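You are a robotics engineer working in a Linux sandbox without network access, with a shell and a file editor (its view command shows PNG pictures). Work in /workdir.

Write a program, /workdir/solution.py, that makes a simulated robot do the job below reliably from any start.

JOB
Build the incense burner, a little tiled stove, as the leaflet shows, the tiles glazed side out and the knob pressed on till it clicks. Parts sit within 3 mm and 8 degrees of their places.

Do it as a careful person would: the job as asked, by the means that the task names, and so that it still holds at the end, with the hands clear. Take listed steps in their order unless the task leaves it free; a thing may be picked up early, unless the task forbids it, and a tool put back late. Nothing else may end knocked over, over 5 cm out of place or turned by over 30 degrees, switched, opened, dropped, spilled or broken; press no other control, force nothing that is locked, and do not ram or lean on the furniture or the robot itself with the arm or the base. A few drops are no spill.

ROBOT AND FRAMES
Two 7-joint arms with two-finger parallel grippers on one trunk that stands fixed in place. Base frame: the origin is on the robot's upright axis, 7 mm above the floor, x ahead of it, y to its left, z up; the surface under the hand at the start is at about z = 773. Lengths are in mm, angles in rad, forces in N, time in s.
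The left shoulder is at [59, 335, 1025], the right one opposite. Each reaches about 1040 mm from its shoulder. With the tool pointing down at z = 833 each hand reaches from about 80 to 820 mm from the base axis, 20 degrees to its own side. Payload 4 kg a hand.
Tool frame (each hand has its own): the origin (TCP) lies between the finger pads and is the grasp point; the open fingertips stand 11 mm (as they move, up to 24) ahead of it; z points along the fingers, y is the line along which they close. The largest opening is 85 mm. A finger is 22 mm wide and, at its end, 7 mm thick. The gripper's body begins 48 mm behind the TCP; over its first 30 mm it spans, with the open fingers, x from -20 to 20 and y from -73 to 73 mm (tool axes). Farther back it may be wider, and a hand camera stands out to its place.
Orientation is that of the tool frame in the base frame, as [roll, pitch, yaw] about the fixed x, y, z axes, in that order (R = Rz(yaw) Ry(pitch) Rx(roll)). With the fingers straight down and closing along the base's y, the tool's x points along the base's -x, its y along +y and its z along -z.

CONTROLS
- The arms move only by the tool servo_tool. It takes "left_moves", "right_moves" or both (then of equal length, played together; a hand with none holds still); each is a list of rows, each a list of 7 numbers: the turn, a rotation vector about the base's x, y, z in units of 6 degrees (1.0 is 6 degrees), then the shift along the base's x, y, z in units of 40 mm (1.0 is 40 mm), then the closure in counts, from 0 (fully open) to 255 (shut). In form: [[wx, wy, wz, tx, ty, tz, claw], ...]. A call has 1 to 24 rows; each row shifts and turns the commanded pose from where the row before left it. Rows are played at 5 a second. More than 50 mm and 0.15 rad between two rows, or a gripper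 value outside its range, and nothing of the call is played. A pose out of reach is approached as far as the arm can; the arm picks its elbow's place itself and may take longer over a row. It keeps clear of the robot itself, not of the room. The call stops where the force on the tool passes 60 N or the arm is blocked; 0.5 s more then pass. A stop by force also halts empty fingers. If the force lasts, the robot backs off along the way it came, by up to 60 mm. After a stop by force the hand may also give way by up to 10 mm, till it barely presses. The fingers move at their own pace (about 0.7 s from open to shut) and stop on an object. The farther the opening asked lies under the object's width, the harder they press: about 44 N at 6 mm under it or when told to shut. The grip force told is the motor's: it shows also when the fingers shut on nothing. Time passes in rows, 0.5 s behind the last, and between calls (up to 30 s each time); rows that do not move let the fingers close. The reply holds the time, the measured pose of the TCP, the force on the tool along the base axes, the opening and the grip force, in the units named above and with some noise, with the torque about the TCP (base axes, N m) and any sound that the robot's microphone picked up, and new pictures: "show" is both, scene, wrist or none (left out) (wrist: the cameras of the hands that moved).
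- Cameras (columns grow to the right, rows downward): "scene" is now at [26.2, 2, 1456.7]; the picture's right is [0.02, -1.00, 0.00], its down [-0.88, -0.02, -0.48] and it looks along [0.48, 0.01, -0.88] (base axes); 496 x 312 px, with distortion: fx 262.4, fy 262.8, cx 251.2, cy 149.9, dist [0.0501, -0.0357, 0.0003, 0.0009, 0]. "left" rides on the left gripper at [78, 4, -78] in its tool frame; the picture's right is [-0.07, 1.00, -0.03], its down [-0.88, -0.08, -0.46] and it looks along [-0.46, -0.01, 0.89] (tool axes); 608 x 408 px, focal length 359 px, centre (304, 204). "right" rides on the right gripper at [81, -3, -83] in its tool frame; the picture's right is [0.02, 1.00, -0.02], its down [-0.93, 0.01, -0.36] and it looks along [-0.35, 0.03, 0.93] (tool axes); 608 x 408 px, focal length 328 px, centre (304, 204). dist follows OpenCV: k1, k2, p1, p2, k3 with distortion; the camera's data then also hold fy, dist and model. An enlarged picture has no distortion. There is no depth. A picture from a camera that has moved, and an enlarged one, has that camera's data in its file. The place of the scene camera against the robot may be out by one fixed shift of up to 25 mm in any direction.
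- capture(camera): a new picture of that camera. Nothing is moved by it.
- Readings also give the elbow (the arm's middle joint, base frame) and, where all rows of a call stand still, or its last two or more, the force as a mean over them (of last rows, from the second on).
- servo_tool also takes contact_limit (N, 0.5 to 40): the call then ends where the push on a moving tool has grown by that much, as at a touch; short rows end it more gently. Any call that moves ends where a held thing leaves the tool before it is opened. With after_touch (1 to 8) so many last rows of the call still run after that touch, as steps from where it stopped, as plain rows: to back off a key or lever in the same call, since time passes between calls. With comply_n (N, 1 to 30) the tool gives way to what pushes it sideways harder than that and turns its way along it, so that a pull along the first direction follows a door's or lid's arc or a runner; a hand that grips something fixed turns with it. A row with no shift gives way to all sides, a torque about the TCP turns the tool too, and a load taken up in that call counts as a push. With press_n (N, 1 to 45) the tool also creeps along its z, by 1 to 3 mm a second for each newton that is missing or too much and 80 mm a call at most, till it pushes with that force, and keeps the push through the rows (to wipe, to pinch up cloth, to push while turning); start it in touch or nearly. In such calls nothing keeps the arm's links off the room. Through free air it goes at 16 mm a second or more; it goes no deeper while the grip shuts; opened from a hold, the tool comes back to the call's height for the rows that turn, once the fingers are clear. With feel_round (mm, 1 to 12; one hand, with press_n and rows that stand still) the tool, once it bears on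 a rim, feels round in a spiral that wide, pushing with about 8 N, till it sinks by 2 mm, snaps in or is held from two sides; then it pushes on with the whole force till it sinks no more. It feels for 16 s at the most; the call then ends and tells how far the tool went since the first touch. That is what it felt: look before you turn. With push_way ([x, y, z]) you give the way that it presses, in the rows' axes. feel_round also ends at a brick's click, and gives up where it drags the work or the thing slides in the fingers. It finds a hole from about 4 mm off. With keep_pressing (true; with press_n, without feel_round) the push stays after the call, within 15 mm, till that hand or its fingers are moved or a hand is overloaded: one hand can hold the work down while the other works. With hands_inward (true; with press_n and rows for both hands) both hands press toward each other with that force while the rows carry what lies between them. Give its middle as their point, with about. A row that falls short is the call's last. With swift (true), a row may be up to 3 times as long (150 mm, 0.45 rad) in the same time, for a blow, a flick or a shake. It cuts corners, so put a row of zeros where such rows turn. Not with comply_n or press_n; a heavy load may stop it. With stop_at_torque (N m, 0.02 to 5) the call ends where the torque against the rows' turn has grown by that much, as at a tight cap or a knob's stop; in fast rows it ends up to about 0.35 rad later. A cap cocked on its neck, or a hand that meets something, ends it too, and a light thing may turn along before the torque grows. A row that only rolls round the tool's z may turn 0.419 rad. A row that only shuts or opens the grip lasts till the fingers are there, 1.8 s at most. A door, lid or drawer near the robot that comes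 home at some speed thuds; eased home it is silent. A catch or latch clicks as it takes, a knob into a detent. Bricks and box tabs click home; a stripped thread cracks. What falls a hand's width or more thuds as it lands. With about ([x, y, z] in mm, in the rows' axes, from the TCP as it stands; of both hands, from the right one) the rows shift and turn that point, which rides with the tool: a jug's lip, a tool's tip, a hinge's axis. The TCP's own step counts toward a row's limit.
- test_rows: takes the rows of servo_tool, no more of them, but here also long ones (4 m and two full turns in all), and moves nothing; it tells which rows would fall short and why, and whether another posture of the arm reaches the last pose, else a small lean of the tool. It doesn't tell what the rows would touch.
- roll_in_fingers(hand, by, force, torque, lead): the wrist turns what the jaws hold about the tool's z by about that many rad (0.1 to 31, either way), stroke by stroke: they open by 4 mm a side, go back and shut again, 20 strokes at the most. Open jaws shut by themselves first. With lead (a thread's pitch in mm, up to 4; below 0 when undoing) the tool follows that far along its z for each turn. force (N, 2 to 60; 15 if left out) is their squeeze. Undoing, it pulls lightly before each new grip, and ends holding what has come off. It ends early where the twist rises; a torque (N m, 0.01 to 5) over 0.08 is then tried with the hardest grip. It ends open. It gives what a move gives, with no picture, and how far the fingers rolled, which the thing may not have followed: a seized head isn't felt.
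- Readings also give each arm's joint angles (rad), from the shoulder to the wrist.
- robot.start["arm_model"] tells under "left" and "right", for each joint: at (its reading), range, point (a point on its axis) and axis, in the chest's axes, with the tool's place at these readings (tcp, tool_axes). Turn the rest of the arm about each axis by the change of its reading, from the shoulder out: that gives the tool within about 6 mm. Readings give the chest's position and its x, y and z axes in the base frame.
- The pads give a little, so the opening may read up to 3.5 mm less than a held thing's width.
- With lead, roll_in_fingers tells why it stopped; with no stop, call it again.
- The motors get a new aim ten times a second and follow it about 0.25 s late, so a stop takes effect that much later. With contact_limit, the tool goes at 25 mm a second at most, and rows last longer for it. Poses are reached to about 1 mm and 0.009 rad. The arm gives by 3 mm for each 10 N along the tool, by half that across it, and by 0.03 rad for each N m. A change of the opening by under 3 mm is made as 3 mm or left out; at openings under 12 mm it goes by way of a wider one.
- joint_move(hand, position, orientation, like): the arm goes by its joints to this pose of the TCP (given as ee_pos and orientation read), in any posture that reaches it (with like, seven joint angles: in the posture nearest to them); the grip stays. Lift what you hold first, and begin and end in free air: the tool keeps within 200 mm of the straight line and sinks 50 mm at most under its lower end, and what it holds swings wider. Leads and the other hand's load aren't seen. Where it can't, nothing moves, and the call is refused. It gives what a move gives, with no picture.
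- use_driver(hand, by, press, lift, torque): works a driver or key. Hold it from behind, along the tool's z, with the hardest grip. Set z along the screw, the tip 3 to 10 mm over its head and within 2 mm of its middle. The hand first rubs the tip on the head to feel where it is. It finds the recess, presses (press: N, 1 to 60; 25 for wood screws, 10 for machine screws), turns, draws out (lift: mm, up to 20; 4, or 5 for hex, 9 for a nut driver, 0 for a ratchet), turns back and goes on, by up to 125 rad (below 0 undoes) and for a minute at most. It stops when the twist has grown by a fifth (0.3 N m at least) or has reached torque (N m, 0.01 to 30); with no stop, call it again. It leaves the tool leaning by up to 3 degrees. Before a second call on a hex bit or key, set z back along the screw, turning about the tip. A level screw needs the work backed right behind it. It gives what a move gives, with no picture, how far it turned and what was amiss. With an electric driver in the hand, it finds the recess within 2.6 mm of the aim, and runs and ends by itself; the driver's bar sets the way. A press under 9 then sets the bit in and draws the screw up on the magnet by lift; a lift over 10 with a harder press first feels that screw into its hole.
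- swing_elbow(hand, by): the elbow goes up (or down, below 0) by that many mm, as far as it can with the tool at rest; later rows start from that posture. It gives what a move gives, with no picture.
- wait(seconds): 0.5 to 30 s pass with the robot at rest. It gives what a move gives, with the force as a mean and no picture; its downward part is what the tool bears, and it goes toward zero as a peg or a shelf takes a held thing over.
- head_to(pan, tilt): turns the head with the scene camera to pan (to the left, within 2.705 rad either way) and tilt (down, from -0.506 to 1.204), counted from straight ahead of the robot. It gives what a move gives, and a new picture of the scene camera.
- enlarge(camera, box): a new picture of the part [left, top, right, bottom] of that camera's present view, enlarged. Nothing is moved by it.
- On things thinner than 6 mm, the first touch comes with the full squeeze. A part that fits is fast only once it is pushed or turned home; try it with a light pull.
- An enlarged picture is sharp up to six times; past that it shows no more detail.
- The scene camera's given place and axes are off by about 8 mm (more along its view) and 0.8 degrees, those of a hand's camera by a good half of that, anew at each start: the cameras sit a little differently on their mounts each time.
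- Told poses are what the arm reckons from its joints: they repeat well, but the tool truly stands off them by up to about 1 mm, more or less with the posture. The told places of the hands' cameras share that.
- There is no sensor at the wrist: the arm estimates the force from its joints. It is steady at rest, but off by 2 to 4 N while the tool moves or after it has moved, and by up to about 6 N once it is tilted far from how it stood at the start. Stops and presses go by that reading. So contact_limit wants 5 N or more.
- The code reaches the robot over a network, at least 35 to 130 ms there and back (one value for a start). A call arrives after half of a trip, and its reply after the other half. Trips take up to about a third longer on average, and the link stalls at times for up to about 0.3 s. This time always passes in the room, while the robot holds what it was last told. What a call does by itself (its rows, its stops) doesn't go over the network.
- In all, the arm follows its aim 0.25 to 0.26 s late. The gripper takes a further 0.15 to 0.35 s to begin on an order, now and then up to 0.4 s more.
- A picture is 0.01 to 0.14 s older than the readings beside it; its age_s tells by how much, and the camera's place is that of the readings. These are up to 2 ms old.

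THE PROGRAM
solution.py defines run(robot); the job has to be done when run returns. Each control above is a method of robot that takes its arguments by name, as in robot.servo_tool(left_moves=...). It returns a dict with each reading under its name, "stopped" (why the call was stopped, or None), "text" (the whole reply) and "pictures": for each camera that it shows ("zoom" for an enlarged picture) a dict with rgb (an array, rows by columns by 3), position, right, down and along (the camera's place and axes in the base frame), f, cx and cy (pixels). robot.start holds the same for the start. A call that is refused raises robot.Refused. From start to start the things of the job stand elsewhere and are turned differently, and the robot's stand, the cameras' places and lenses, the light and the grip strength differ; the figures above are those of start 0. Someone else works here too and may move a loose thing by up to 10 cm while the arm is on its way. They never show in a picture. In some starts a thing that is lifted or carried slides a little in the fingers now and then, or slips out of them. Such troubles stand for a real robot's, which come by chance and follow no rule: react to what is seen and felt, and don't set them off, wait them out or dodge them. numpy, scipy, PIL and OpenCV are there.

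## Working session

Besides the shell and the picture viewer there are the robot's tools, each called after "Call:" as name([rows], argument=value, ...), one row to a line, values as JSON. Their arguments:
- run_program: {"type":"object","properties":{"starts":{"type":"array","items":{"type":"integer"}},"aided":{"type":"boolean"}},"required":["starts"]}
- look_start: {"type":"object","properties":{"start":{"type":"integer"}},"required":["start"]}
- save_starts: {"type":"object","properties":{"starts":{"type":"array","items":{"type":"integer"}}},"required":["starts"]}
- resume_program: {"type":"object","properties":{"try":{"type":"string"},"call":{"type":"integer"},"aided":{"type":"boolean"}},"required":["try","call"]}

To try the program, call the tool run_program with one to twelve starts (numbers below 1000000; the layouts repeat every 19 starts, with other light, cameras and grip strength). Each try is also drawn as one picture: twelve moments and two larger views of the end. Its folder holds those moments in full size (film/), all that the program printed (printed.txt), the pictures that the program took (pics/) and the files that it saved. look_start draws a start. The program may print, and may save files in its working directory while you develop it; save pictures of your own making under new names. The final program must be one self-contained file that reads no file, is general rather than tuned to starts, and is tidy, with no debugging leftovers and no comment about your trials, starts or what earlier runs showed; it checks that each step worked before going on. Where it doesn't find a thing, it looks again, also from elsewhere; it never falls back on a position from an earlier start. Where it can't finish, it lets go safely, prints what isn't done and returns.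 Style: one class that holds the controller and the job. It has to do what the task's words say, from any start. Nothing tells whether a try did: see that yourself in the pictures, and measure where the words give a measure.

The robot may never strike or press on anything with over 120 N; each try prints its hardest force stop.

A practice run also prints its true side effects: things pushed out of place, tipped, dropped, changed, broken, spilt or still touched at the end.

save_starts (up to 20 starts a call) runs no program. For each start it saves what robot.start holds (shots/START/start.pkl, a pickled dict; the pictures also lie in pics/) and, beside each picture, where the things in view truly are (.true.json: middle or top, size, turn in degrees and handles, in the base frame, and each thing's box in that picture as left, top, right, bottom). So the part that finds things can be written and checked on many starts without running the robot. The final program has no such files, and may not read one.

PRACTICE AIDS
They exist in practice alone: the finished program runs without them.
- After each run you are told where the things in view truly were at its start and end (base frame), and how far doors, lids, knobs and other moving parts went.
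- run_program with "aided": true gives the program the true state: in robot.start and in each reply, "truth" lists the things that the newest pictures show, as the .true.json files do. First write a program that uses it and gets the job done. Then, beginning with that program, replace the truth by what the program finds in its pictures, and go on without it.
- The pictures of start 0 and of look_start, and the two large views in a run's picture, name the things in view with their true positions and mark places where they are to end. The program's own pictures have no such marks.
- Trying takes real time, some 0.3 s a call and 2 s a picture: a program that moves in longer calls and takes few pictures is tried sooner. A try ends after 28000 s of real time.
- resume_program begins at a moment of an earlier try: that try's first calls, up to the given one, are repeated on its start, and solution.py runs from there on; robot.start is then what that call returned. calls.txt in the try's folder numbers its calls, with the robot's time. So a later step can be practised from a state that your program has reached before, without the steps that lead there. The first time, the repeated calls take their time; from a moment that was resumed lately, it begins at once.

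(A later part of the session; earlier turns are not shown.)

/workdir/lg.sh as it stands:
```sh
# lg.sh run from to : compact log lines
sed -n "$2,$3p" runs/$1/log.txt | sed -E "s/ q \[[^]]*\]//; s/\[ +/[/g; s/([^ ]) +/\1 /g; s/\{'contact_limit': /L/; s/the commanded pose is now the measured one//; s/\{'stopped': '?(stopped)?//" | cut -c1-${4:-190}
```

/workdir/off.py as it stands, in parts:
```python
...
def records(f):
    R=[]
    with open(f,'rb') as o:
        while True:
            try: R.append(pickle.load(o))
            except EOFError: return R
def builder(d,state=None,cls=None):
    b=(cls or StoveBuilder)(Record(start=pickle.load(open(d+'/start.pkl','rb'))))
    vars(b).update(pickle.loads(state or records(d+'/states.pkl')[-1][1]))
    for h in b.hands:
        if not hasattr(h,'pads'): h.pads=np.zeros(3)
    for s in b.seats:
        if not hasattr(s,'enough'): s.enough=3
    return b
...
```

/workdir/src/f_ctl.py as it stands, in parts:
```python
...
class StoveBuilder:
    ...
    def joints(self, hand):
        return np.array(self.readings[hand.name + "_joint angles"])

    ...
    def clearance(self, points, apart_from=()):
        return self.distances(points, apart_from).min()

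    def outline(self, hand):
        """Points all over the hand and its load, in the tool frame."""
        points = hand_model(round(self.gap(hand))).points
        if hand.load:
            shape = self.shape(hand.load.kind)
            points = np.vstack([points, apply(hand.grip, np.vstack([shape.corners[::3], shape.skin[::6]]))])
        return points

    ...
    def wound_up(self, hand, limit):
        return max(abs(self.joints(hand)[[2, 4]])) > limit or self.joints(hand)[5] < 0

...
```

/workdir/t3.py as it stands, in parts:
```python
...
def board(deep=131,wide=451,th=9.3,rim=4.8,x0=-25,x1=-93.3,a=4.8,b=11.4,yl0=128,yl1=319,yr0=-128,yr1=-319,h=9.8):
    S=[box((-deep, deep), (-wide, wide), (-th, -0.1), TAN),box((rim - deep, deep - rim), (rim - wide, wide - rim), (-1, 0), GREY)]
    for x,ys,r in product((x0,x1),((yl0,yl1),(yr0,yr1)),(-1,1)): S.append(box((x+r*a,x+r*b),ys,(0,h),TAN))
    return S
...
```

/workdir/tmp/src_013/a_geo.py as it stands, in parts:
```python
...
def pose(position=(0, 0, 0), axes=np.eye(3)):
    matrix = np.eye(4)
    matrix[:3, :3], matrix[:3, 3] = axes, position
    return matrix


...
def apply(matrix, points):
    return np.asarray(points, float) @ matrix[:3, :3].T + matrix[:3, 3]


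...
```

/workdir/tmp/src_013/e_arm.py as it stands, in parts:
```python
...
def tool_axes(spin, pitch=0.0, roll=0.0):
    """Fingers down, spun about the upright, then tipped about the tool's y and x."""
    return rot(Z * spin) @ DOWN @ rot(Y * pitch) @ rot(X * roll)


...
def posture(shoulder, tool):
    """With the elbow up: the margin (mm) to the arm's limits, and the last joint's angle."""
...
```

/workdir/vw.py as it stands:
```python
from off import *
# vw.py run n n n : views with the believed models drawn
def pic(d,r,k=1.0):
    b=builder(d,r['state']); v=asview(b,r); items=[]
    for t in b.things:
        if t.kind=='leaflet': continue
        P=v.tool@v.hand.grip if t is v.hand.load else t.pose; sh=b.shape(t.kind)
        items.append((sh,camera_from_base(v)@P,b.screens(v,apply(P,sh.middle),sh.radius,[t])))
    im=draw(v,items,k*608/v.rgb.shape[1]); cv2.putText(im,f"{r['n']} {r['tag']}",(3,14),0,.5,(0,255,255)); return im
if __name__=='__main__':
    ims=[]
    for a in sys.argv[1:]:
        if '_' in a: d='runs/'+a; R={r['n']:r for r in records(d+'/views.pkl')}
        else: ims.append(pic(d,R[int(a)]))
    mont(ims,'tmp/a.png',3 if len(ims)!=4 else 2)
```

View /workdir/runs/017_start42/film/10_496s.png

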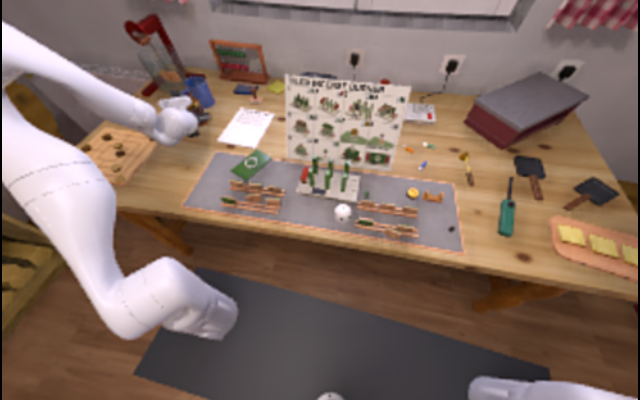

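```bash
cd /workdir && python vw.py 017_start42 25 26 27 && cat src/d_find.py | sed -n 1,206p
```

```text
# ---------------------------------------------------------------- finding things in pictures

WAYS = 8


def toned(rgb, seams=False):
    """The picture with its noise evened out, and with its four quarters matched where they meet."""
    tone = np.sqrt(rgb.astype(np.float32) / 255 + 0.02)
    if seams:
        row, column = len(tone) // 2, tone.shape[1] // 2
        for half in (tone[:row], tone[row:]):
            half[:, column:] *= np.median(half[:, column - 1] / half[:, column], axis=0)
        tone[row:] *= np.median(tone[row - 1] / tone[row], axis=0)
    return cv2.GaussianBlur(tone, (0, 0), 0.7)


def camera_from_base(view):
    return inverse(view.tool @ view.hand.mount)


def locate(view, points):
    """Picture coordinates of points that are given in the base frame."""
    return pixels(view, apply(camera_from_base(view), points))


def lattice(xs, ys, z=0.0):
    return np.stack(np.broadcast_arrays(np.asarray(xs)[:, None], np.asarray(ys), z), axis=-1).astype(float)


def finger_screen(view, margin=1.0):
    return hand_model(round(view.gap)).fingers, inverse(view.hand.mount), margin


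def match_frame(view, near, reach, yaws):
    """Finds the frame roughly by its bright base, dark hearth and green posts. Returns pose and likeness."""
    pairs = [((x, side * 49), (x, side * 66)) for x in (-88, -64, 20, 42, 64, 88) for side in (-1, 1)]
    pairs += [((end * 94, y), (end * 115, y)) for y in (-42, -25, 9, 45) for end in (-1, 1)]
    pairs += [((-x, y), (x, -40)) for x in (-40, -27, -14) for y in (-40, 48)]
    pairs = np.dstack([pairs, np.full((len(pairs), 2), BASE_TOP)])
    posts = lattice(POST_PITCH * np.array([-1, 0, 1]), STOVE_Y + POST_PITCH * np.array([-0.5, 0.5]), POST_TOP - 4)
    red, green, blue = cv2.split(2 * np.log(cv2.GaussianBlur(view.tone, (0, 0), 1.5)))
    greenness = green - np.maximum(red, blue)
    greenness -= np.percentile(greenness, 75)
    steps = np.arange(-reach, reach + 1, 5.0)
    spots = (near + lattice(steps, steps)).reshape(-1, 1, 1, 3)
    best = None, -1.0
    for yaw in yaws:
        where = locate(view, spots + apply(turn(Z * yaw), pairs))
        step = np.clip(sample(blue, where) @ (1, -1) / 0.35, -1, 1) * in_picture(view, where).all(-1)
        tops = np.clip(sample(greenness, locate(view, spots + apply(turn(Z * yaw), posts))) / 0.15, 0, 1)
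        likeness = 0.7 * step.mean(1) + 0.3 * tops.mean((1, 2))
        if likeness.max() > best[1]:
            best = pose(spots[likeness.argmax()].ravel(), rot(Z * yaw)), likeness.max()
    return best


def match_board(views, scale, near):
    """Finds the board roughly, near a point on its top, by where its grey ends."""
    inner = BOARD_HALF - 4.9
    pairs = [[(side * (inner[0] + out), y, 0) for out in (-4, 4)] for y in np.linspace(-430, 430, 14) for side in (-1, 1)]
    pairs += [[(x, end * (inner[1] + out), 0) for out in (-4, 4)] for x in np.linspace(-110, 110, 8) for end in (-1, 1)]
    field = near + lattice(np.arange(-360, 361, 2), np.arange(-700, 701, 2))
    shown, seen = np.sum([evidence(view, open_sight(view, []), field, GREY) for view in views], axis=0)
    grey = (shown / (seen + 0.01)).astype(np.float32).T
    spots = lattice(np.arange(-130, 131, 2), np.arange(-160, 161, 2)).reshape(-1, 1, 3)
    best = None, -1.0
    for yaw in np.radians(np.arange(-14, 14, 0.5)):
        points = near - field[0, 0] + scale * apply(turn(Z * yaw), pairs)
        step = sum(sample(grey, (spots + pair)[..., :2] / 2) @ (1, -1) for pair in points) / len(pairs)
        if step.max() > best[1]:
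            best = pose(near + spots[step.argmax()].ravel(), rot(Z * yaw)), step.max()
    return best


def ramp(values, zero, one):
    return np.clip((values - zero) / (one - zero), 0, 1)


def colour_maps(view, grey):
    """For every other pixel, how well (0 to 255) it fits each of the kit's colours; grey is the board's tone."""
    levels = 2 * np.log(view.tone[::2, ::2] / grey.astype(np.float32))
    burnt = ramp(view.rgb[::2, ::2].astype(np.float32), 232, 248)
    red, green, blue = cv2.split(levels + burnt * (levels.max(2, keepdims=True) - levels))
    warm, yellow = red - green, green - blue
    neutral = ramp(np.hypot(warm, 0.7 * yellow), 0.14, 0.07)
    maps = {GREY: neutral * ramp(green, 0.4, 0.2) * ramp(green, -0.8, -0.5),
            WHITE: neutral * ramp(green, 0.12, 0.32),
            GREEN: ramp(warm, -0.03, -0.11) * ramp(yellow, -0.06, 0.02),
            TAN: ramp(warm, 0.03, 0.1) * ramp(warm, 0.65, 0.5) * ramp(yellow, 0.03, 0.1) * ramp(yellow, 0.75, 0.55),
            RED: ramp(warm - yellow, 0.3, 0.5),
            BRASS: ramp(yellow - 0.5 * warm + 0.3 * ramp(green, 0.3, 0.55), 0.35, 0.55) * ramp(warm, -0.1, -0.02),
            BROWN: ramp(green, -0.3, -0.55) * ramp(warm - yellow, -0.02, 0.05) * ramp(warm, 0.04, 0.1)
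            * ramp(warm, 0.42, 0.3),
            DARK: ramp(np.hypot(warm, yellow), 0.24, 0.15) * ramp(yellow - warm, 0.25, 0.12) * ramp(green, -0.1, -0.3)}
    return np.dstack([(255 * maps[colour]).astype(np.uint8) for colour in sorted(maps)])


def edge_maps(view, reach):
    """For every other pixel and each of WAYS directions, how clear (0 to 255) an edge lies within reach pixels."""
    right, down = cv2.Sobel(view.tone, -1, 1, 0, scale=0.25), cv2.Sobel(view.tone, -1, 0, 1, scale=0.25)
    rr, rd, dd = (np.einsum("ijk,ijk->ij", a, b) for a, b in ((right, right), (right, down), (down, down)))
    slope, way = np.sqrt(rr + dd), np.arctan2(2 * rd, rr - dd)
    clarity = 255 * slope ** 2 / (slope ** 2 + 0.05 ** 2)
    disc = cv2.getStructuringElement(cv2.MORPH_ELLIPSE, (2 * reach + 1,) * 2)
    return np.dstack([cv2.dilate((clarity * ramp(np.cos(way - 2 * np.pi * k / WAYS), 0.6, 0.88)).astype(np.uint8), disc)
                      for k in range(WAYS)])[::2, ::2]


def look_up(view, where, layers):
    """The values (0 to 1) of a view's colour and edge maps at these picture coordinates."""
    height, width = view.colours.shape[:2]
    column, row = np.moveaxis((where / 2).round().clip(0, (width - 1, height - 1)).astype(np.int16), -1, 0)
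    return view.colours[row, column, layers] / np.float32(255)


def colour_matches(view, shape, to_camera, screens):
    """How well each visible point of a shape's surface shows its colour, from 0 to 1."""
    facing = (unit(inverse(to_camera)[:3, 3] - shape.skin) * shape.normal).sum(1)
    index = np.flatnonzero(facing > 0.15 + np.arange(len(facing)) * 0.618 % 1)
    index = index[unobstructed(view, shape, to_camera, shape.skin[index], screens)]
    return look_up(view, pixels(view, apply(to_camera, shape.skin[index])), shape.skin_colour[index])


def slide_scores(view, shape, to_camera, screens, way, offsets):
    """How well a shape's edges and their colours show (0 to 1) when it is shifted this way by each offset.

    Edges count by how far such a shift moves them in the picture.
    """
    scores = []
    for number, offset in enumerate(offsets):
        shifted = pose(way * offset) @ to_camera
        if number % 4 == 0:
            index = visible_edges(view, shape, shifted, screens, 0.75)
        where, across = edge_pixels(view, shape, shifted, index)
        weight = (unit(edge_pixels(view, shape, pose(way) @ shifted, index)[0] - where) * across).sum(1) ** 2
        colour = look_up(view, np.array([where + 4 * across, where - 4 * across]), shape.edge_colour[index]).max(0)
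        scores.append(weight @ (edge_strength(view, where, 2 * across) * (0.2 + 0.8 * colour)) / (weight.sum() + 3))
    return np.array(scores)


def open_sight(view, solids):
    """A picture that is 1 except at its border and where the fingers or these solids show."""
    sight = np.pad(np.ones(np.subtract(view.rgb.shape[:2], 2), np.uint8), 1)
    fingers, place, _ = finger_screen(view)
    seen = [apply(place, solid) for solid in fingers.solids] + [apply(camera_from_base(view), s) for s in solids]
    for corners in seen:
        if corners[:, 2].max() > 20:
            hull = cv2.convexHull(pixels(view, corners).clip(-3e4, 3e4).astype(np.int32))
            cv2.fillConvexPoly(sight, hull, 0)
            cv2.polylines(sight, [hull], True, 0, 5)
    return sight


def evidence(view, sight, points, colours):
    """How well the points show the given colours, and whether they are in sight."""
    height, width = sight.shape
    where = locate(view, points)
    seen = sight[where[..., 1].clip(0, height - 1).astype(int), where[..., 0].clip(0, width - 1).astype(int)]
    return look_up(view, where, colours) * seen, seen


def likeness(views, sights, shape, axes, spots, samples=36):
    """For the shape at each spot: how well its colours and its outline show (up to 1)."""
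    sums = np.zeros((2, 2, len(spots)))
    for view, sight in zip(views, sights):
        to_camera = camera_from_base(view) @ pose(spots.mean(0), axes)
        eye = unit(inverse(to_camera)[:3, 3] - shape.middle)
        facing = np.cumsum((shape.normal @ eye).clip(0))
        skin = np.searchsorted(facing, (np.arange(samples) + 0.5) / samples * facing[-1])
        rim = np.flatnonzero((shape.one @ eye > 0) ^ (shape.two @ eye > 0))
        rim = rim[::len(rim) // (2 * samples) + 1]
        rim = rim[~hidden_by(shape, 1e3 * eye, shape.edge[rim])]
        ways = np.round(heading(edge_pixels(view, shape, to_camera, rim)[1].T) / np.pi * WAYS).astype(int) % WAYS
        for k, (points, marks) in enumerate([(shape.skin[skin], shape.skin_colour[skin]), (shape.edge[rim], ways - WAYS)]):
            sums[k] += np.sum(evidence(view, sight, spots[:, None] + points @ axes.T, marks), axis=2)
    colour, outline = sums[:, 0] / (sums[:, 1] + samples / 4)
    return np.sqrt(colour) * outline


def sightings(views, sights, shape, rest, period, field, cell):
    """Likely poses, as (likeness, pose), of a shape that lies in this way on a point of the field.

    The field holds a lattice of points, cell mm apart, for each height that is tried.
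    """
    up, colour = rest
    lying = shortest_turn(up, Z)
    key = shape.skin[(shape.skin_colour == colour) & (shape.normal @ up > 0.3)].mean(0)
    keys = field + Z * (key @ up - (shape.corners @ up).min())
    shown, seen = np.array([evidence(view, sight, keys, colour) for view, sight in zip(views, sights)]).swapaxes(0, 1)
    support = ((maximum_filter(shown, (1, 1, 3, 3)) * seen).sum(0) - 0.25 * min(len(views), 2)) / (seen.sum(0) + 0.01)
    seeds = support > max(0.45, np.sort(support, axis=None)[-15000:][0])
    count, patches = cv2.connectedComponents(cv2.dilate(seeds.any(0).astype(np.uint8), None))
    yaws = np.arange(0, period, 1.8 * cell / shape.radius) if period else [0]
    results = []
    for patch in range(1, count):
        chosen = seeds & (patches == patch)
        useful = [k for k in range(len(views)) if seen[k][chosen].any()]
        for yaw in yaws:
            axes = rot(Z * yaw) @ lying
            spots = keys[chosen] - axes @ key
            scores = likeness([views[k] for k in useful], [sights[k] for k in useful], shape, axes, spots)
            while scores.max() > 0.3:
                results.append((scores.max(), pose(spots[scores.argmax()], axes)))
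                scores[norm(spots - spots[scores.argmax()], axis=1) < 0.7 * shape.radius] = 0
    return results
```

View /workdir/tmp/a.png

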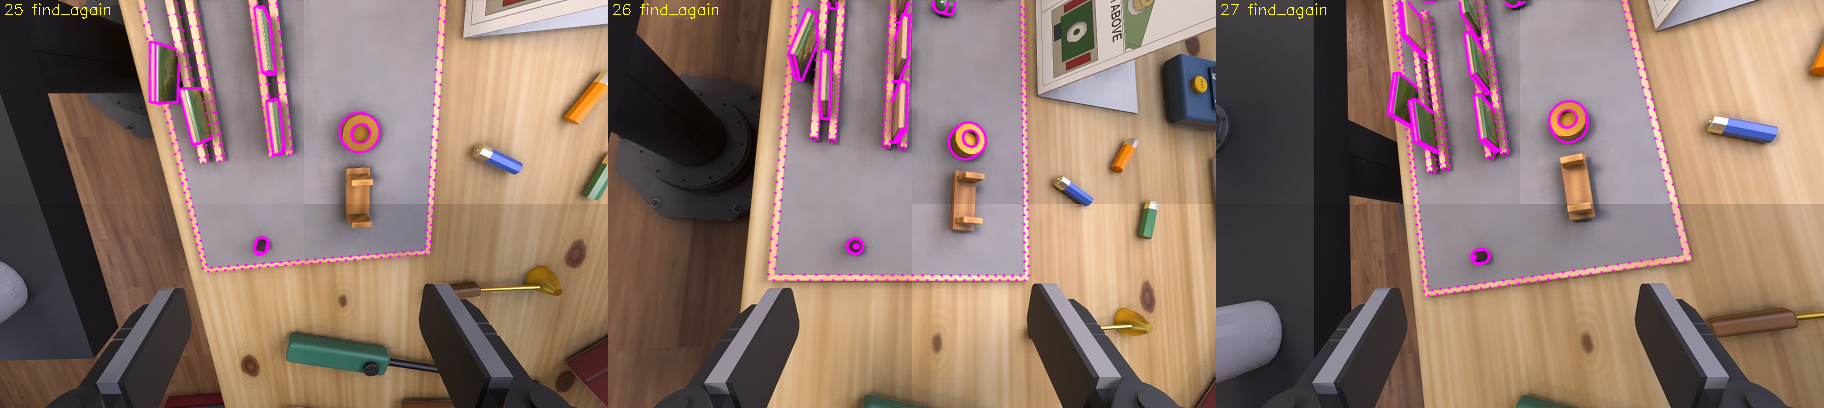

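```bash
cd /workdir && cat > t40.py <<'E'
from off import *
np.set_printoptions(precision=2,suppress=True,linewidth=200)
d='runs/017_start42'; S=records(d+'/states.pkl'); print([s[0] for s in S][:10])
b=builder(d,[s for s in S if s[0]==361][0][1]); h=b.hands[0]
print(h.aim, b.joints(h), posture(h.shoulder,h.aim), b.wound_up(h,1.7), b.board.pose[:3,3])
place = pose(h.shoulder + (330, 200 * h.side, 30), tool_axes(1.3 * h.side))
for up in (0,50,100,150,200): print(up,posture(h.shoulder,pose(Z*up)@h.aim), b.clearance(apply(pose(Z*up)@h.aim,b.outline(h))))
E
python t40.py; for s in 38 64 65; do echo == $s; grep -n "fell short" -B3 runs/017_start$s/log.txt | grep -v "!! fill" | sed -E "s/\[ +/[/g; s/([^ ]) +/\1 /g" | cut -c1-260 | head -12; done
```

```text
[96, 115, 127, 209, 276, 361, 362, 363, 364, 365]
[[  0.43   0.57   0.7  650.84]
 [  0.3   -0.82   0.49 720.  ]
 [  0.85   0.    -0.52 849.27]
 [  0.     0.     0.     1.  ]] [-0.91  0.95 -0.52  1.85 -0.36 -0.68  0.63] (np.float64(84.70208751682036), np.float64(2.7915479706306052)) True [467.87 160.65 792.05]
0 (np.float64(84.70208751682036), np.float64(2.7915479706306052)) 30.0
50 (np.float64(63.667359539152145), np.float64(2.7120991767859404)) 30.0
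100 (np.float64(41.79149584570058), np.float64(2.577334039186274)) 30.0
150 (np.float64(21.472313902998902), np.float64(2.335611475938649)) 30.0
200 (np.float64(7.690479937545453), np.float64(1.905364576466758)) 30.0
== 38
979-fill #1061 <cornice cornice>
980- find_again #1061 <tile> [488.04 8.21 872.73] z[-0. 0. 1.] y160.4
981- . r #1062 29 [412.73 -574.7 993.23] err [0.07 -1.7 -18.63] F [-0.5, 0.9, -0.6] gap 85.3 0.1 q [-0.3 0.4 0.5 1.6 -0.3 1.3 2. ] t 1527.7 
982: !! find_again the right hand did not arrive: the arm fell short
== 64
1744- . r #1791 5 [464.66 -413.77 991.66] err [-0.06 4.57 3.24] F [0.6, -0.1, -0.2] gap 84.8 0.0 q [0.4 0.4 0.9 1.7 -0.4 1.3 2.2] t 2419.1 
1745- view 282 find_again
1746- . r #1797 7 [425.3 -512.81 971.73] err [0.6 5.51 3.07] F [0.6, -0.8, -1.7] gap 84.8 0.1 q [-0.3 0.6 0.7 1.7 -0.8 1.6 3.1] t 2423.1 
1747: !! find_again the right hand did not arrive: the arm fell short
== 65
```

```bash
cd /workdir && grep -n "DROP\|!! fill\|= search\|^ pick\|^fill" runs/017_start38/log.txt | sed -E "s/\[ +/[/g; s/([^ ]) +/\1 /g; s/ v\[[^]]*\]//g" | cut -c1-200 | sed -n 8,75p
```

```text
60:fill #96 <left bench bench>
61: pick #96 <plan right <bench [589.48 -389.41 780.82] z[-0. -0. 1.] y31.6> to left bench cost 0.8 w60.9 gap73 [1.4 0. 36.03] z[-0.14 0. -0.99] y180.0>
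89:fill #114 <right bench bench>
90: pick #114 <plan left <bench [519.72 258.35 780.82] z[-0. 0. 1.] y176.5> to right bench cost 0.5 w60.9 gap73 [1.4 0. 36.03] z[-0.14 0. -0.99] y180.0>
103:DROP bench [405.1 38.2 915.5] 11 13
108: !! fill the bench slipped from the left hand
113:fill #128 <right bench bench>
122: = search [] 2.1s
123: = search [<fit bench q0.72 s0.75 c0.95 n610 [404.52 46.78 796.65] z[0. -0. 1.] y144.5>] 8.6s
124: pick #146 <plan right <bench [404.52 46.78 796.65] z[0. -0. 1.] y144.5> to right bench cost 0.5 w60.9 gap73 [-1.4 0. 36.03] z[0.14 0. -0.99] y180.0>
154:fill #165 <lower front left door door>
156: pick #165 <plan left <door [394.28 -203.57 782.65] z[-0. -0. 1.] y86.7> to lower front left door cost 0.3 w8.0 gap20 [0. 0. 48.62] z[0. 0. -1.] y180.0>
186:fill #185 <lower front right tile tile>
187: pick #185 <plan right <tile [398.77 -137.31 781.57] z[-0.02 -0. 1. ] y86.7> to lower front right tile cost 0.3 w8.0 gap20 [0. 0. 48.62] z[0. 0. -1.] y-0.0>
215:fill #204 <lower right tile tile>
216: pick #204 <plan right <tile [459.48 -274.21 782.16] z[-0. 0. 1.] y86.7> to lower right tile cost 1.8 w8.0 gap20 [0. 0. 51.63] z[0. 0. -1.] y180.0>
228:DROP tile [449.3 -137.8 953.6] 13 25
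233: !! fill the tile slipped from the right hand
235:fill #215 <lower right tile tile>
244: = search [<fit tile q0.60 s0.67 c0.84 n329 [450.8 -141.25 781.55] z[0.06 -0.01 1. ] y77.0>] 1.6s
245: pick #233 <plan right <tile [463.04 -207.68 782.26] z[0. -0. 1.] y86.6> to lower right tile cost 2.0 w8.0 gap20 [0. 0. 51.63] z[0. 0. -1.] y180.0>
273:fill #253 <lower back right tile tile>
274: pick #253 <plan left <tile [462.06 244.67 780.82] z[-0. -0. 1.] y88.8> to lower back right tile cost 0.3 w8.0 gap20 [0. 0. 48.62] z[0. 0. -1.] y-0.0>
304:fill #274 <lower back left tile tile>
305: pick #274 <plan left <tile [485.73 171.56 780.82] z[-0. 0. 1.] y86.0> to lower back left tile cost 0.3 w8.0 gap20 [0. 0. 48.62] z[0. 0. -1.] y-0.0>
334:fill #293 <lower left tile tile>
335: pick #293 <plan left <tile [493.68 304.19 782.07] z[0. 0. 1.] y86.4> to lower left tile cost 2.0 w8.0 gap20 [0. 0. 51.63] z[0. 0. -1.] y180.0>
362:fill #310 <upper front left tile tile>
363: pick #310 <plan right <tile [416.94 175.1 780.82] z[-0. 0. 1.] y86.5> to upper front left tile cost 0.0 w8.0 gap20 [0. 0. 48.62] z[0. 0. -1.] y-0.0>
376:DROP tile [422.2 167.1 950. ] 4 14
381: !! fill the tile slipped from the right hand
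383:fill #321 <upper front left tile tile>
393: = search [<fit tile q0.64 s0.71 c0.87 n451 [443.56 136.92 780.82] z[-0. 0. 1.] y104.7>] 0.9s
394: pick #340 <plan right <tile [443.56 136.92 780.82] z[-0. 0. 1.] y104.7> to upper front left tile cost 0.0 w8.0 gap20 [0. 0. 48.62] z[0. 0. -1.] y-0.0>
423:fill #359 <upper front right tile tile>
424: pick #359 <plan right <tile [390.83 -270.13 782.35] z[-0. -0. 1.] y86.5> to upper front right tile cost 0.0 w8.0 gap20 [0. 0. 48.62] z[0. 0. -1.] y-0.0>
452:fill #377 <upper right tile tile>
453: pick #377 <plan left <tile [402.91 315.77 780.82] z[-0. 0. 1.] y71.1> to upper right tile cost 0.3 w8.0 gap20 [0. 0. 48.62] z[0. 0. -1.] y180.0>
466:DROP tile [417.3 195.7 938.3] 12 26
471: !! fill the tile slipped from the left hand
473:fill #388 <upper right tile tile>
482: = search [<fit tile q0.53 s0.71 c0.54 n317 [418.39 173.75 775.03] z[0. -0. 1.] y156.3>] 1.0s
483: = search [<fit tile q0.72 s0.82 c0.79 n449 [419.23 174.66 791.79] z[0. 0. 1.] y156.3>] 1.4s
484: pick #406 <plan right <tile [419.23 174.66 791.79] z[0. 0. 1.] y156.3> to upper right tile cost 0.0 w8.0 gap20 [0. 0. 48.62] z[0. 0. -1.] y180.0>
513:fill #425 <upper back right tile tile>
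514: pick #425 <plan left <tile [399.85 253.77 780.82] z[-0. 0. 1.] y83.3> to upper back right tile cost 0.0 w8.0 gap20 [0. 0. 48.62] z[0. 0. -1.] y-0.0>
542:fill #444 <upper back left tile tile>
543: pick #444 <plan right <tile [450.8 -141.25 781.55] z[0.06 -0.01 1. ] y77.0> to upper back left tile cost 6.5 w8.0 gap20 [-4.02 0. 48.62] z[0. 0. -1.] y-0.0>
553: !! fill the tile is not where it should be
555:fill #450 <upper back left tile tile>
564: = search [] 1.0s
565: = search [<fit tile q0.68 s0.71 c0.98 n444 [458.95 -109.35 785.13] z[-0.36 0.93 -0. ] y21.3>] 7.2s
566: pick #468 <plan right <tile [447.34 -136.41 780.82] z[-0. 0. 1.] y78.2> to upper back left tile cost 0.3 w8.0 gap20 [0. 0. 48.62] z[0. 0. -1.] y-0.0>
575: !! fill the tile is not where it should be
577:fill #472 <upper back left tile tile>
586: = search [] 0.0s
587: = search [] 0.1s
611: = search [<fit tile q0.45 s0.51 c0.84 n262 [464.29 -562.68 776.73] z[-0.02 0.04 1. ] y174.2>] 4.4s
612: = search [<fit tile q0.45 s0.49 c0.93 n332 [433.77 -549.96 782.99] z[-0.1 -0.99 -0.09] y174.0>] 25.1s
615: pick #552 <plan right <tile [458.95 -109.35 785.13] z[-0.36 0.93 -0. ] y21.3> to free spot cost 13.4 w45.0 gap57 [-0. -27.8 22.11] z[0. 1. -0.] y-90.0>
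629: !! fill the fingers did not get the tile
631:fill #561 <upper back left tile tile>
640: = search [] 1.1s
641: = search [<fit tile q0.57 s0.60 c0.97 n498 [466.32 -107.22 784.44] z[-0.36 0.93 -0. ] y21.4>] 8.7s
644: pick #579 <plan right <tile [466.32 -107.22 784.44] z[-0.36 0.93 -0. ] y21.4> to free spot cost 14.0 w45.0 gap57 [-0. -20.27 22.11] z[0. 1. -0.] y-90.0>
672: pick #596 <plan left <tile [563.27 -311.39 784.21] z[-1. 0.05 0. ] y87.2> to free spot cost 8.0 w45.0 gap57 [-0. -19.88 39.14] z[0. 0.64 -0.76] y-90.0>
699: pick #614 <plan right <tile [565.72 -282.9 780.62] z[0. 0. 1.] y-91.5> to upper back left tile cost 0.3 w8.0 gap20 [0. 0. 48.62] z[0. 0. -1.] y180.0>
727:fill #632 <upper left tile tile>
```

```bash
cd /workdir && sed -n '235,244p;543,587p' runs/017_start38/log.txt | grep view | tr '\n' ' '; grep -n "DROP\|!! fill\|= search\|^ pick\|^fill" runs/017_start38/log.txt | sed -E "s/\[ +/[/g; s/([^ ]) +/\1 /g; s/ v\[[^]]*\]//g" | cut -c1-180 | sed -n 76,100p
```

```text
   view 38 find_again    view 39 find_again    view 40 find_again    view 73 pick    view 74 find_again    view 75 find_again    view 76 find_again    view 77 pick    view 78 find_again    view 79 find_again    view 80 find_again 730: pick #632 <plan right <tile [433.77 -549.96 782.99] z[-0.1 -0.99 -0.09] y174.0> to free spot cost 11.5 w45.0 gap57 [-0. -21.33 33.18] z[0. 0.87 -0.5 ] y90.0>
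739: !! fill the tile is not where it should be
741:fill #637 <upper left tile tile>
750: = search [] 2.0s
751: = search [] 12.4s
775: = search [<fit tile q0.47 s0.55 c0.81 n228 [464.16 -562.8 776.83] z[-0.03 0.07 1. ] y174.7>] 3.9s
776: = search [<fit tile q0.47 s0.55 c0.81 n228 [464.16 -562.8 776.83] z[-0.03 0.07 1. ] y174.7>] 24.5s
777: pick #718 <plan right <tile [464.16 -562.8 776.83] z[-0.03 0.07 1. ] y174.7> to upper left tile cost 1.6 w8.0 gap20 [0. 0. 48.62] z[0. 0. -1.] y180.0>
786: !! fill the tile is not where it should be
788:fill #722 <upper left tile tile>
797: = search [] 2.3s
798: = search [] 13.2s
822: = search [] 3.3s
823: = search [<fit tile q0.46 s0.50 c0.91 n239 [385.46 -557.39 796.93] z[0.2 -0.07 0.98] y168.2>] 23.4s
824: pick #802 <plan right <tile [385.46 -557.39 796.93] z[0.2 -0.07 0.98] y168.2> to upper left tile cost 1.8 w8.0 gap20 [0. 0. 48.62] z[0. 0. -1.] y180.0>
833: !! fill the tile is not where it should be
835:fill #806 <upper left tile tile>
844: = search [] 2.2s
845: = search [] 13.3s
869: = search [<fit tile q0.45 s0.48 c0.95 n256 [381.77 -563.54 781.89] z[0.18 -0.1 0.98] y168.5>] 4.2s
870: = search [<fit tile q0.47 s0.55 c0.80 n231 [464.22 -562.57 777.16] z[-0.03 0.09 1. ] y174.6>] 26.2s
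871: pick #886 <plan right <tile [464.22 -562.57 777.16] z[-0.03 0.09 1. ] y174.6> to upper left tile cost 1.7 w8.0 gap20 [0. 0. 48.62] z[0. 0. -1.] y180.0>
880: !! fill the tile is not where it should be
882:fill #890 <upper left tile tile>
891: = search [] 2.2s
```

```bash
cd /workdir && python vw.py 017_start38 38 73 74 77 78 79
```

```text
(no output)
```

View /workdir/tmp/a.png

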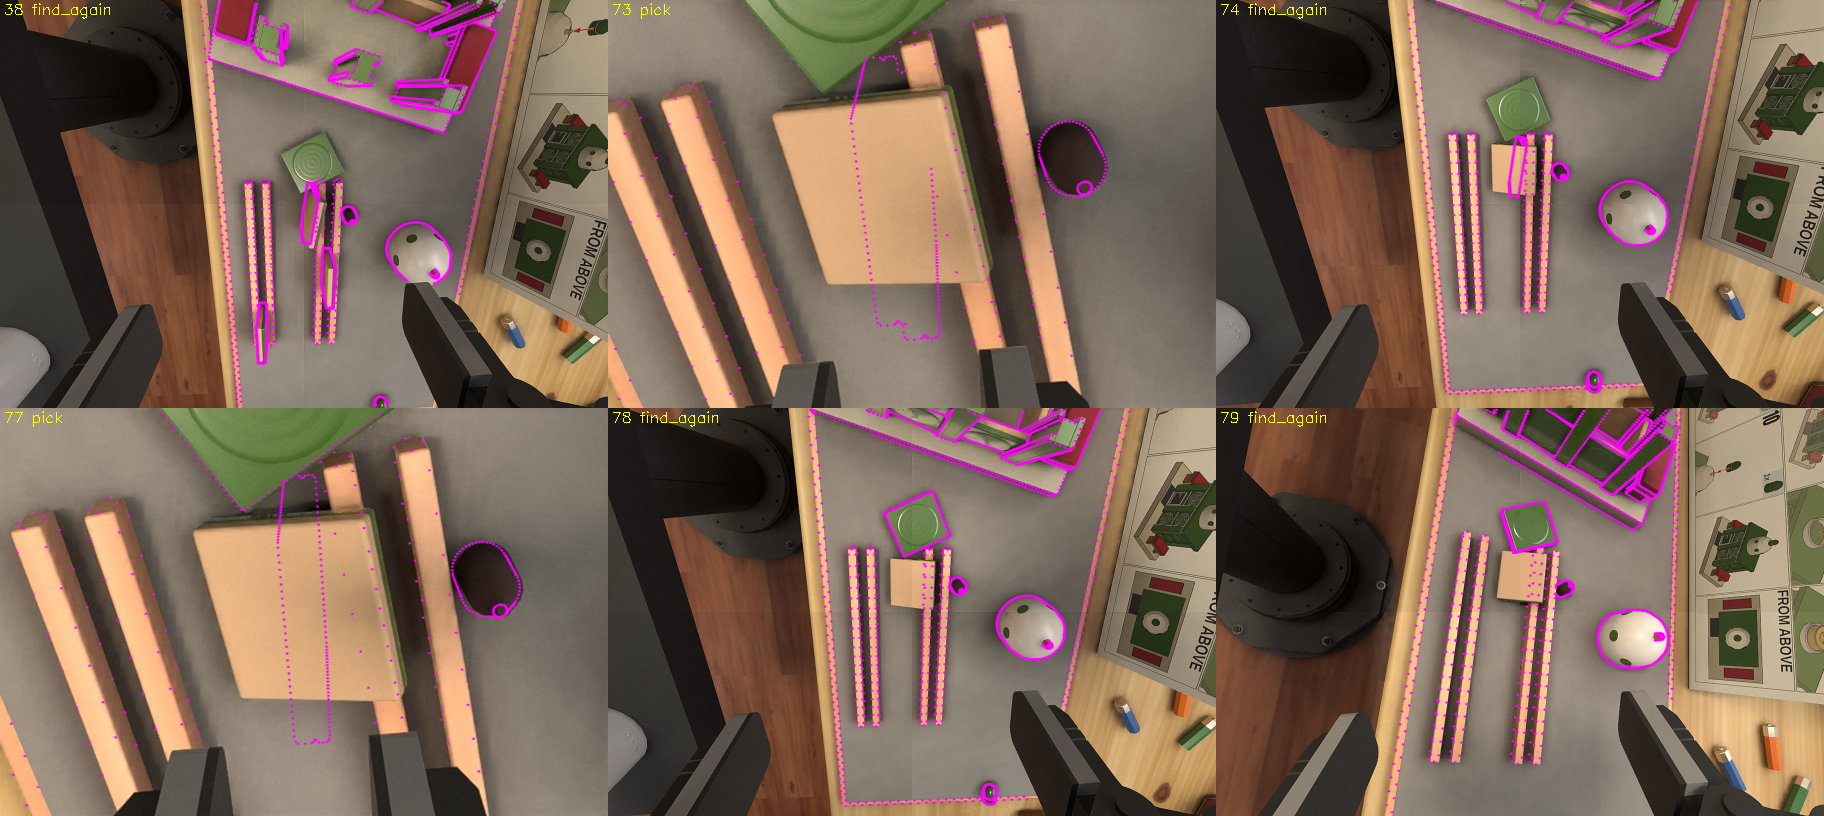

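```bash
cd /workdir && sh lg.sh 017_start38 615 629; grep -n "DROP\|!! fill\|= search" runs/017_start64/log.txt | sed -E "s/\[ +/[/g; s/([^ ]) +/\1 /g; s/ v\[[^]]*\]//g" | cut -c1-150 | sed -n 8,50p
```

```text
 pick #552 <plan right <tile [458.95 -109.35 785.13] z[-0.36 0.93 -0. ] y21.3> to free spot cost 13.4 w45.0 gap57 [-0. -27.8 22.11] z[0. 1. -0.] y-90.0>
   . r #553 23 [450.91 -88.69 872.24] err [-1.11 0.19 3.36] F [-0.7, 0.7, -0.5] gap 57.2 0.0 t 831.3 
   view 91 pick
  = measure <fit tile q0.74 s0.82 c0.98 n153 v[0.5 0.16 0. 0. 0. -0. ] [459.39 -109.21 784.43] z[-0.36 0.93 0. ] y21.1> 0.0s
  = measure <fit tile q0.75 s0.84 c0.98 n153 v[-1.33 -0.54 -0.01 0. 0. -0. ] [459.47 -109.15 784.43] z[-0.36 0.93 0. ] y21.2> 0.0s
  = measure <fit tile q0.73 s0.81 c0.98 n153 v[2.33 0.88 0.01 0. 0. -0. ] [459.35 -109.23 784.44] z[-0.36 0.93 0. ] y21.0> 0.0s
  = measure <fit tile q0.78 s0.86 c0.98 n153 v[-0.02 -0.03 0. 0. 0. -0. ] [459.41 -109.2 784.43] z[-0.36 0.93 0. ] y21.1> 0.0s
   . r #556 8 [451.34 -88.17 812.25] err [-0.54 -0.03 0.95] F [-0.3, 1.0, 1.0] gap 57.2 0.0 t 835.6 L8} 
   . r #557 1 [451.34 -88.17 812.25] err [-0.54 -0.03 1.45] F [-0.1, 1.4, 1.0] gap 0.0 66.9 t 837.4 
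   . r #558 1 [451.34 -88.17 813.7 ] err [-0.44 -0.03 1.2 ] F [0.2, 1.4, 0.7] gap 0.0 66.0 t 838.2 
   . r #559 1 [451.34 -88.17 813.7 ] err [-0.34 0.17 1.4 ] F [0.2, 1.4, 0.8] gap 56.7 0.1 t 839.7 
   . r #560 5 [451.34 -88.17 873.7 ] err [-0.74 -0.23 1.4 ] F [-0.7, 1.3, -1.3] gap 56.7 0.1 t 841.5 
  lose #560 <tile [459.41 -109.2 784.43] z[-0.36 0.93 0. ] y21.1> [451.95 -89.9 784.44]
  !! pick the fingers did not get the tile
 !! fill the fingers did not get the tile
74:DROP bench [459.5 245.5 936.2] 10 27
79: !! fill the bench slipped from the left hand
90: = search [<fit bench q0.51 s0.58 c0.75 n582 [476.82 201.23 784.58] z[-0.18 -0.08 0.98] y21.4>] 2.0s
91: = search [<fit bench q0.51 s0.58 c0.75 n582 [476.82 201.23 784.58] z[-0.18 -0.08 0.98] y21.4>] 14.3s
174: !! fill the bench is not where it should be
185: = search [] 0.2s
186: = search [<fit bench q0.64 s0.67 c0.91 n891 [417.08 134.39 815.2 ] z[0. -0. -1.] y-175.8>] 5.6s
385:DROP tile [390.8 372.4 951.7] 3 13
390: !! fill the tile slipped from the left hand
401: = search [] 0.3s
402: = search [] 0.4s
425: = search [] 1.3s
426: = search [<fit tile q0.49 s0.55 c0.91 n218 [449.37 -448.99 779.79] z[-0.36 0.9 0.26] y22.0>] 12.0s
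437: !! fill the tile is not where it should be
448: = search [] 0.3s
449: = search [] 0.2s
472: = search [] 1.1s
473: = search [<fit tile q0.49 s0.58 c0.77 n219 [486.26 -433.15 781.56] z[-0.37 0.89 0.25] y22.6>] 10.9s
543:DROP tile [551.1 190. 952.9] 14 15
548: !! fill the tile slipped from the left hand
559: = search [] 0.1s
560: = search [<fit tile q0.57 s0.60 c0.93 n429 [533.08 185.21 813.28] z[0.96 -0.19 -0.21] y79.8>] 9.9s
665: !! fill the tile does not go into its place
792: !! fill the tile does not go into its place
918: !! fill the tile does not go into its place
1048: !! fill the tile does not go into its place
1174: !! fill the tile does not go into its place
1326: !! fill the tile is not where it should be
1337: = search [] 1.5s
1338: = search [] 9.1s
1362: = search [<fit tile q0.44 s0.50 c0.95 n137 [441.3 -433.04 775.28] z[0.28 -0.02 0.96] y-165.2>] 1.0s
1363: = search [<fit tile q0.44 s0.50 c0.95 n137 [441.3 -433.04 775.28] z[0.28 -0.02 0.96] y-165.2>] 8.3s
1373: !! fill the tile is not where it should be
1384: = search [] 1.6s
1385: = search [] 8.8s
1409: = search [] 0.7s
1410: = search [<fit tile q0.50 s0.56 c0.89 n190 [448.08 -449.71 779.52] z[-0.36 0.9 0.26] y22.0>] 9.0s
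1422: !! fill the tile is not where it should be
1433: = search [] 1.6s
1434: = search [] 9.0s
1458: = search [<fit tile q0.46 s0.52 c0.96 n137 [444.43 -431.71 775.54] z[0.29 -0.02 0.96] y-165.4>] 1.0s
1459: = search [<fit tile q0.56 s0.64 c0.89 n155 [454.86 -446.9 779.85] z[-0.35 0.9 0.26] y21.7>] 8.8s
1471: !! fill the tile is not where it should be
```

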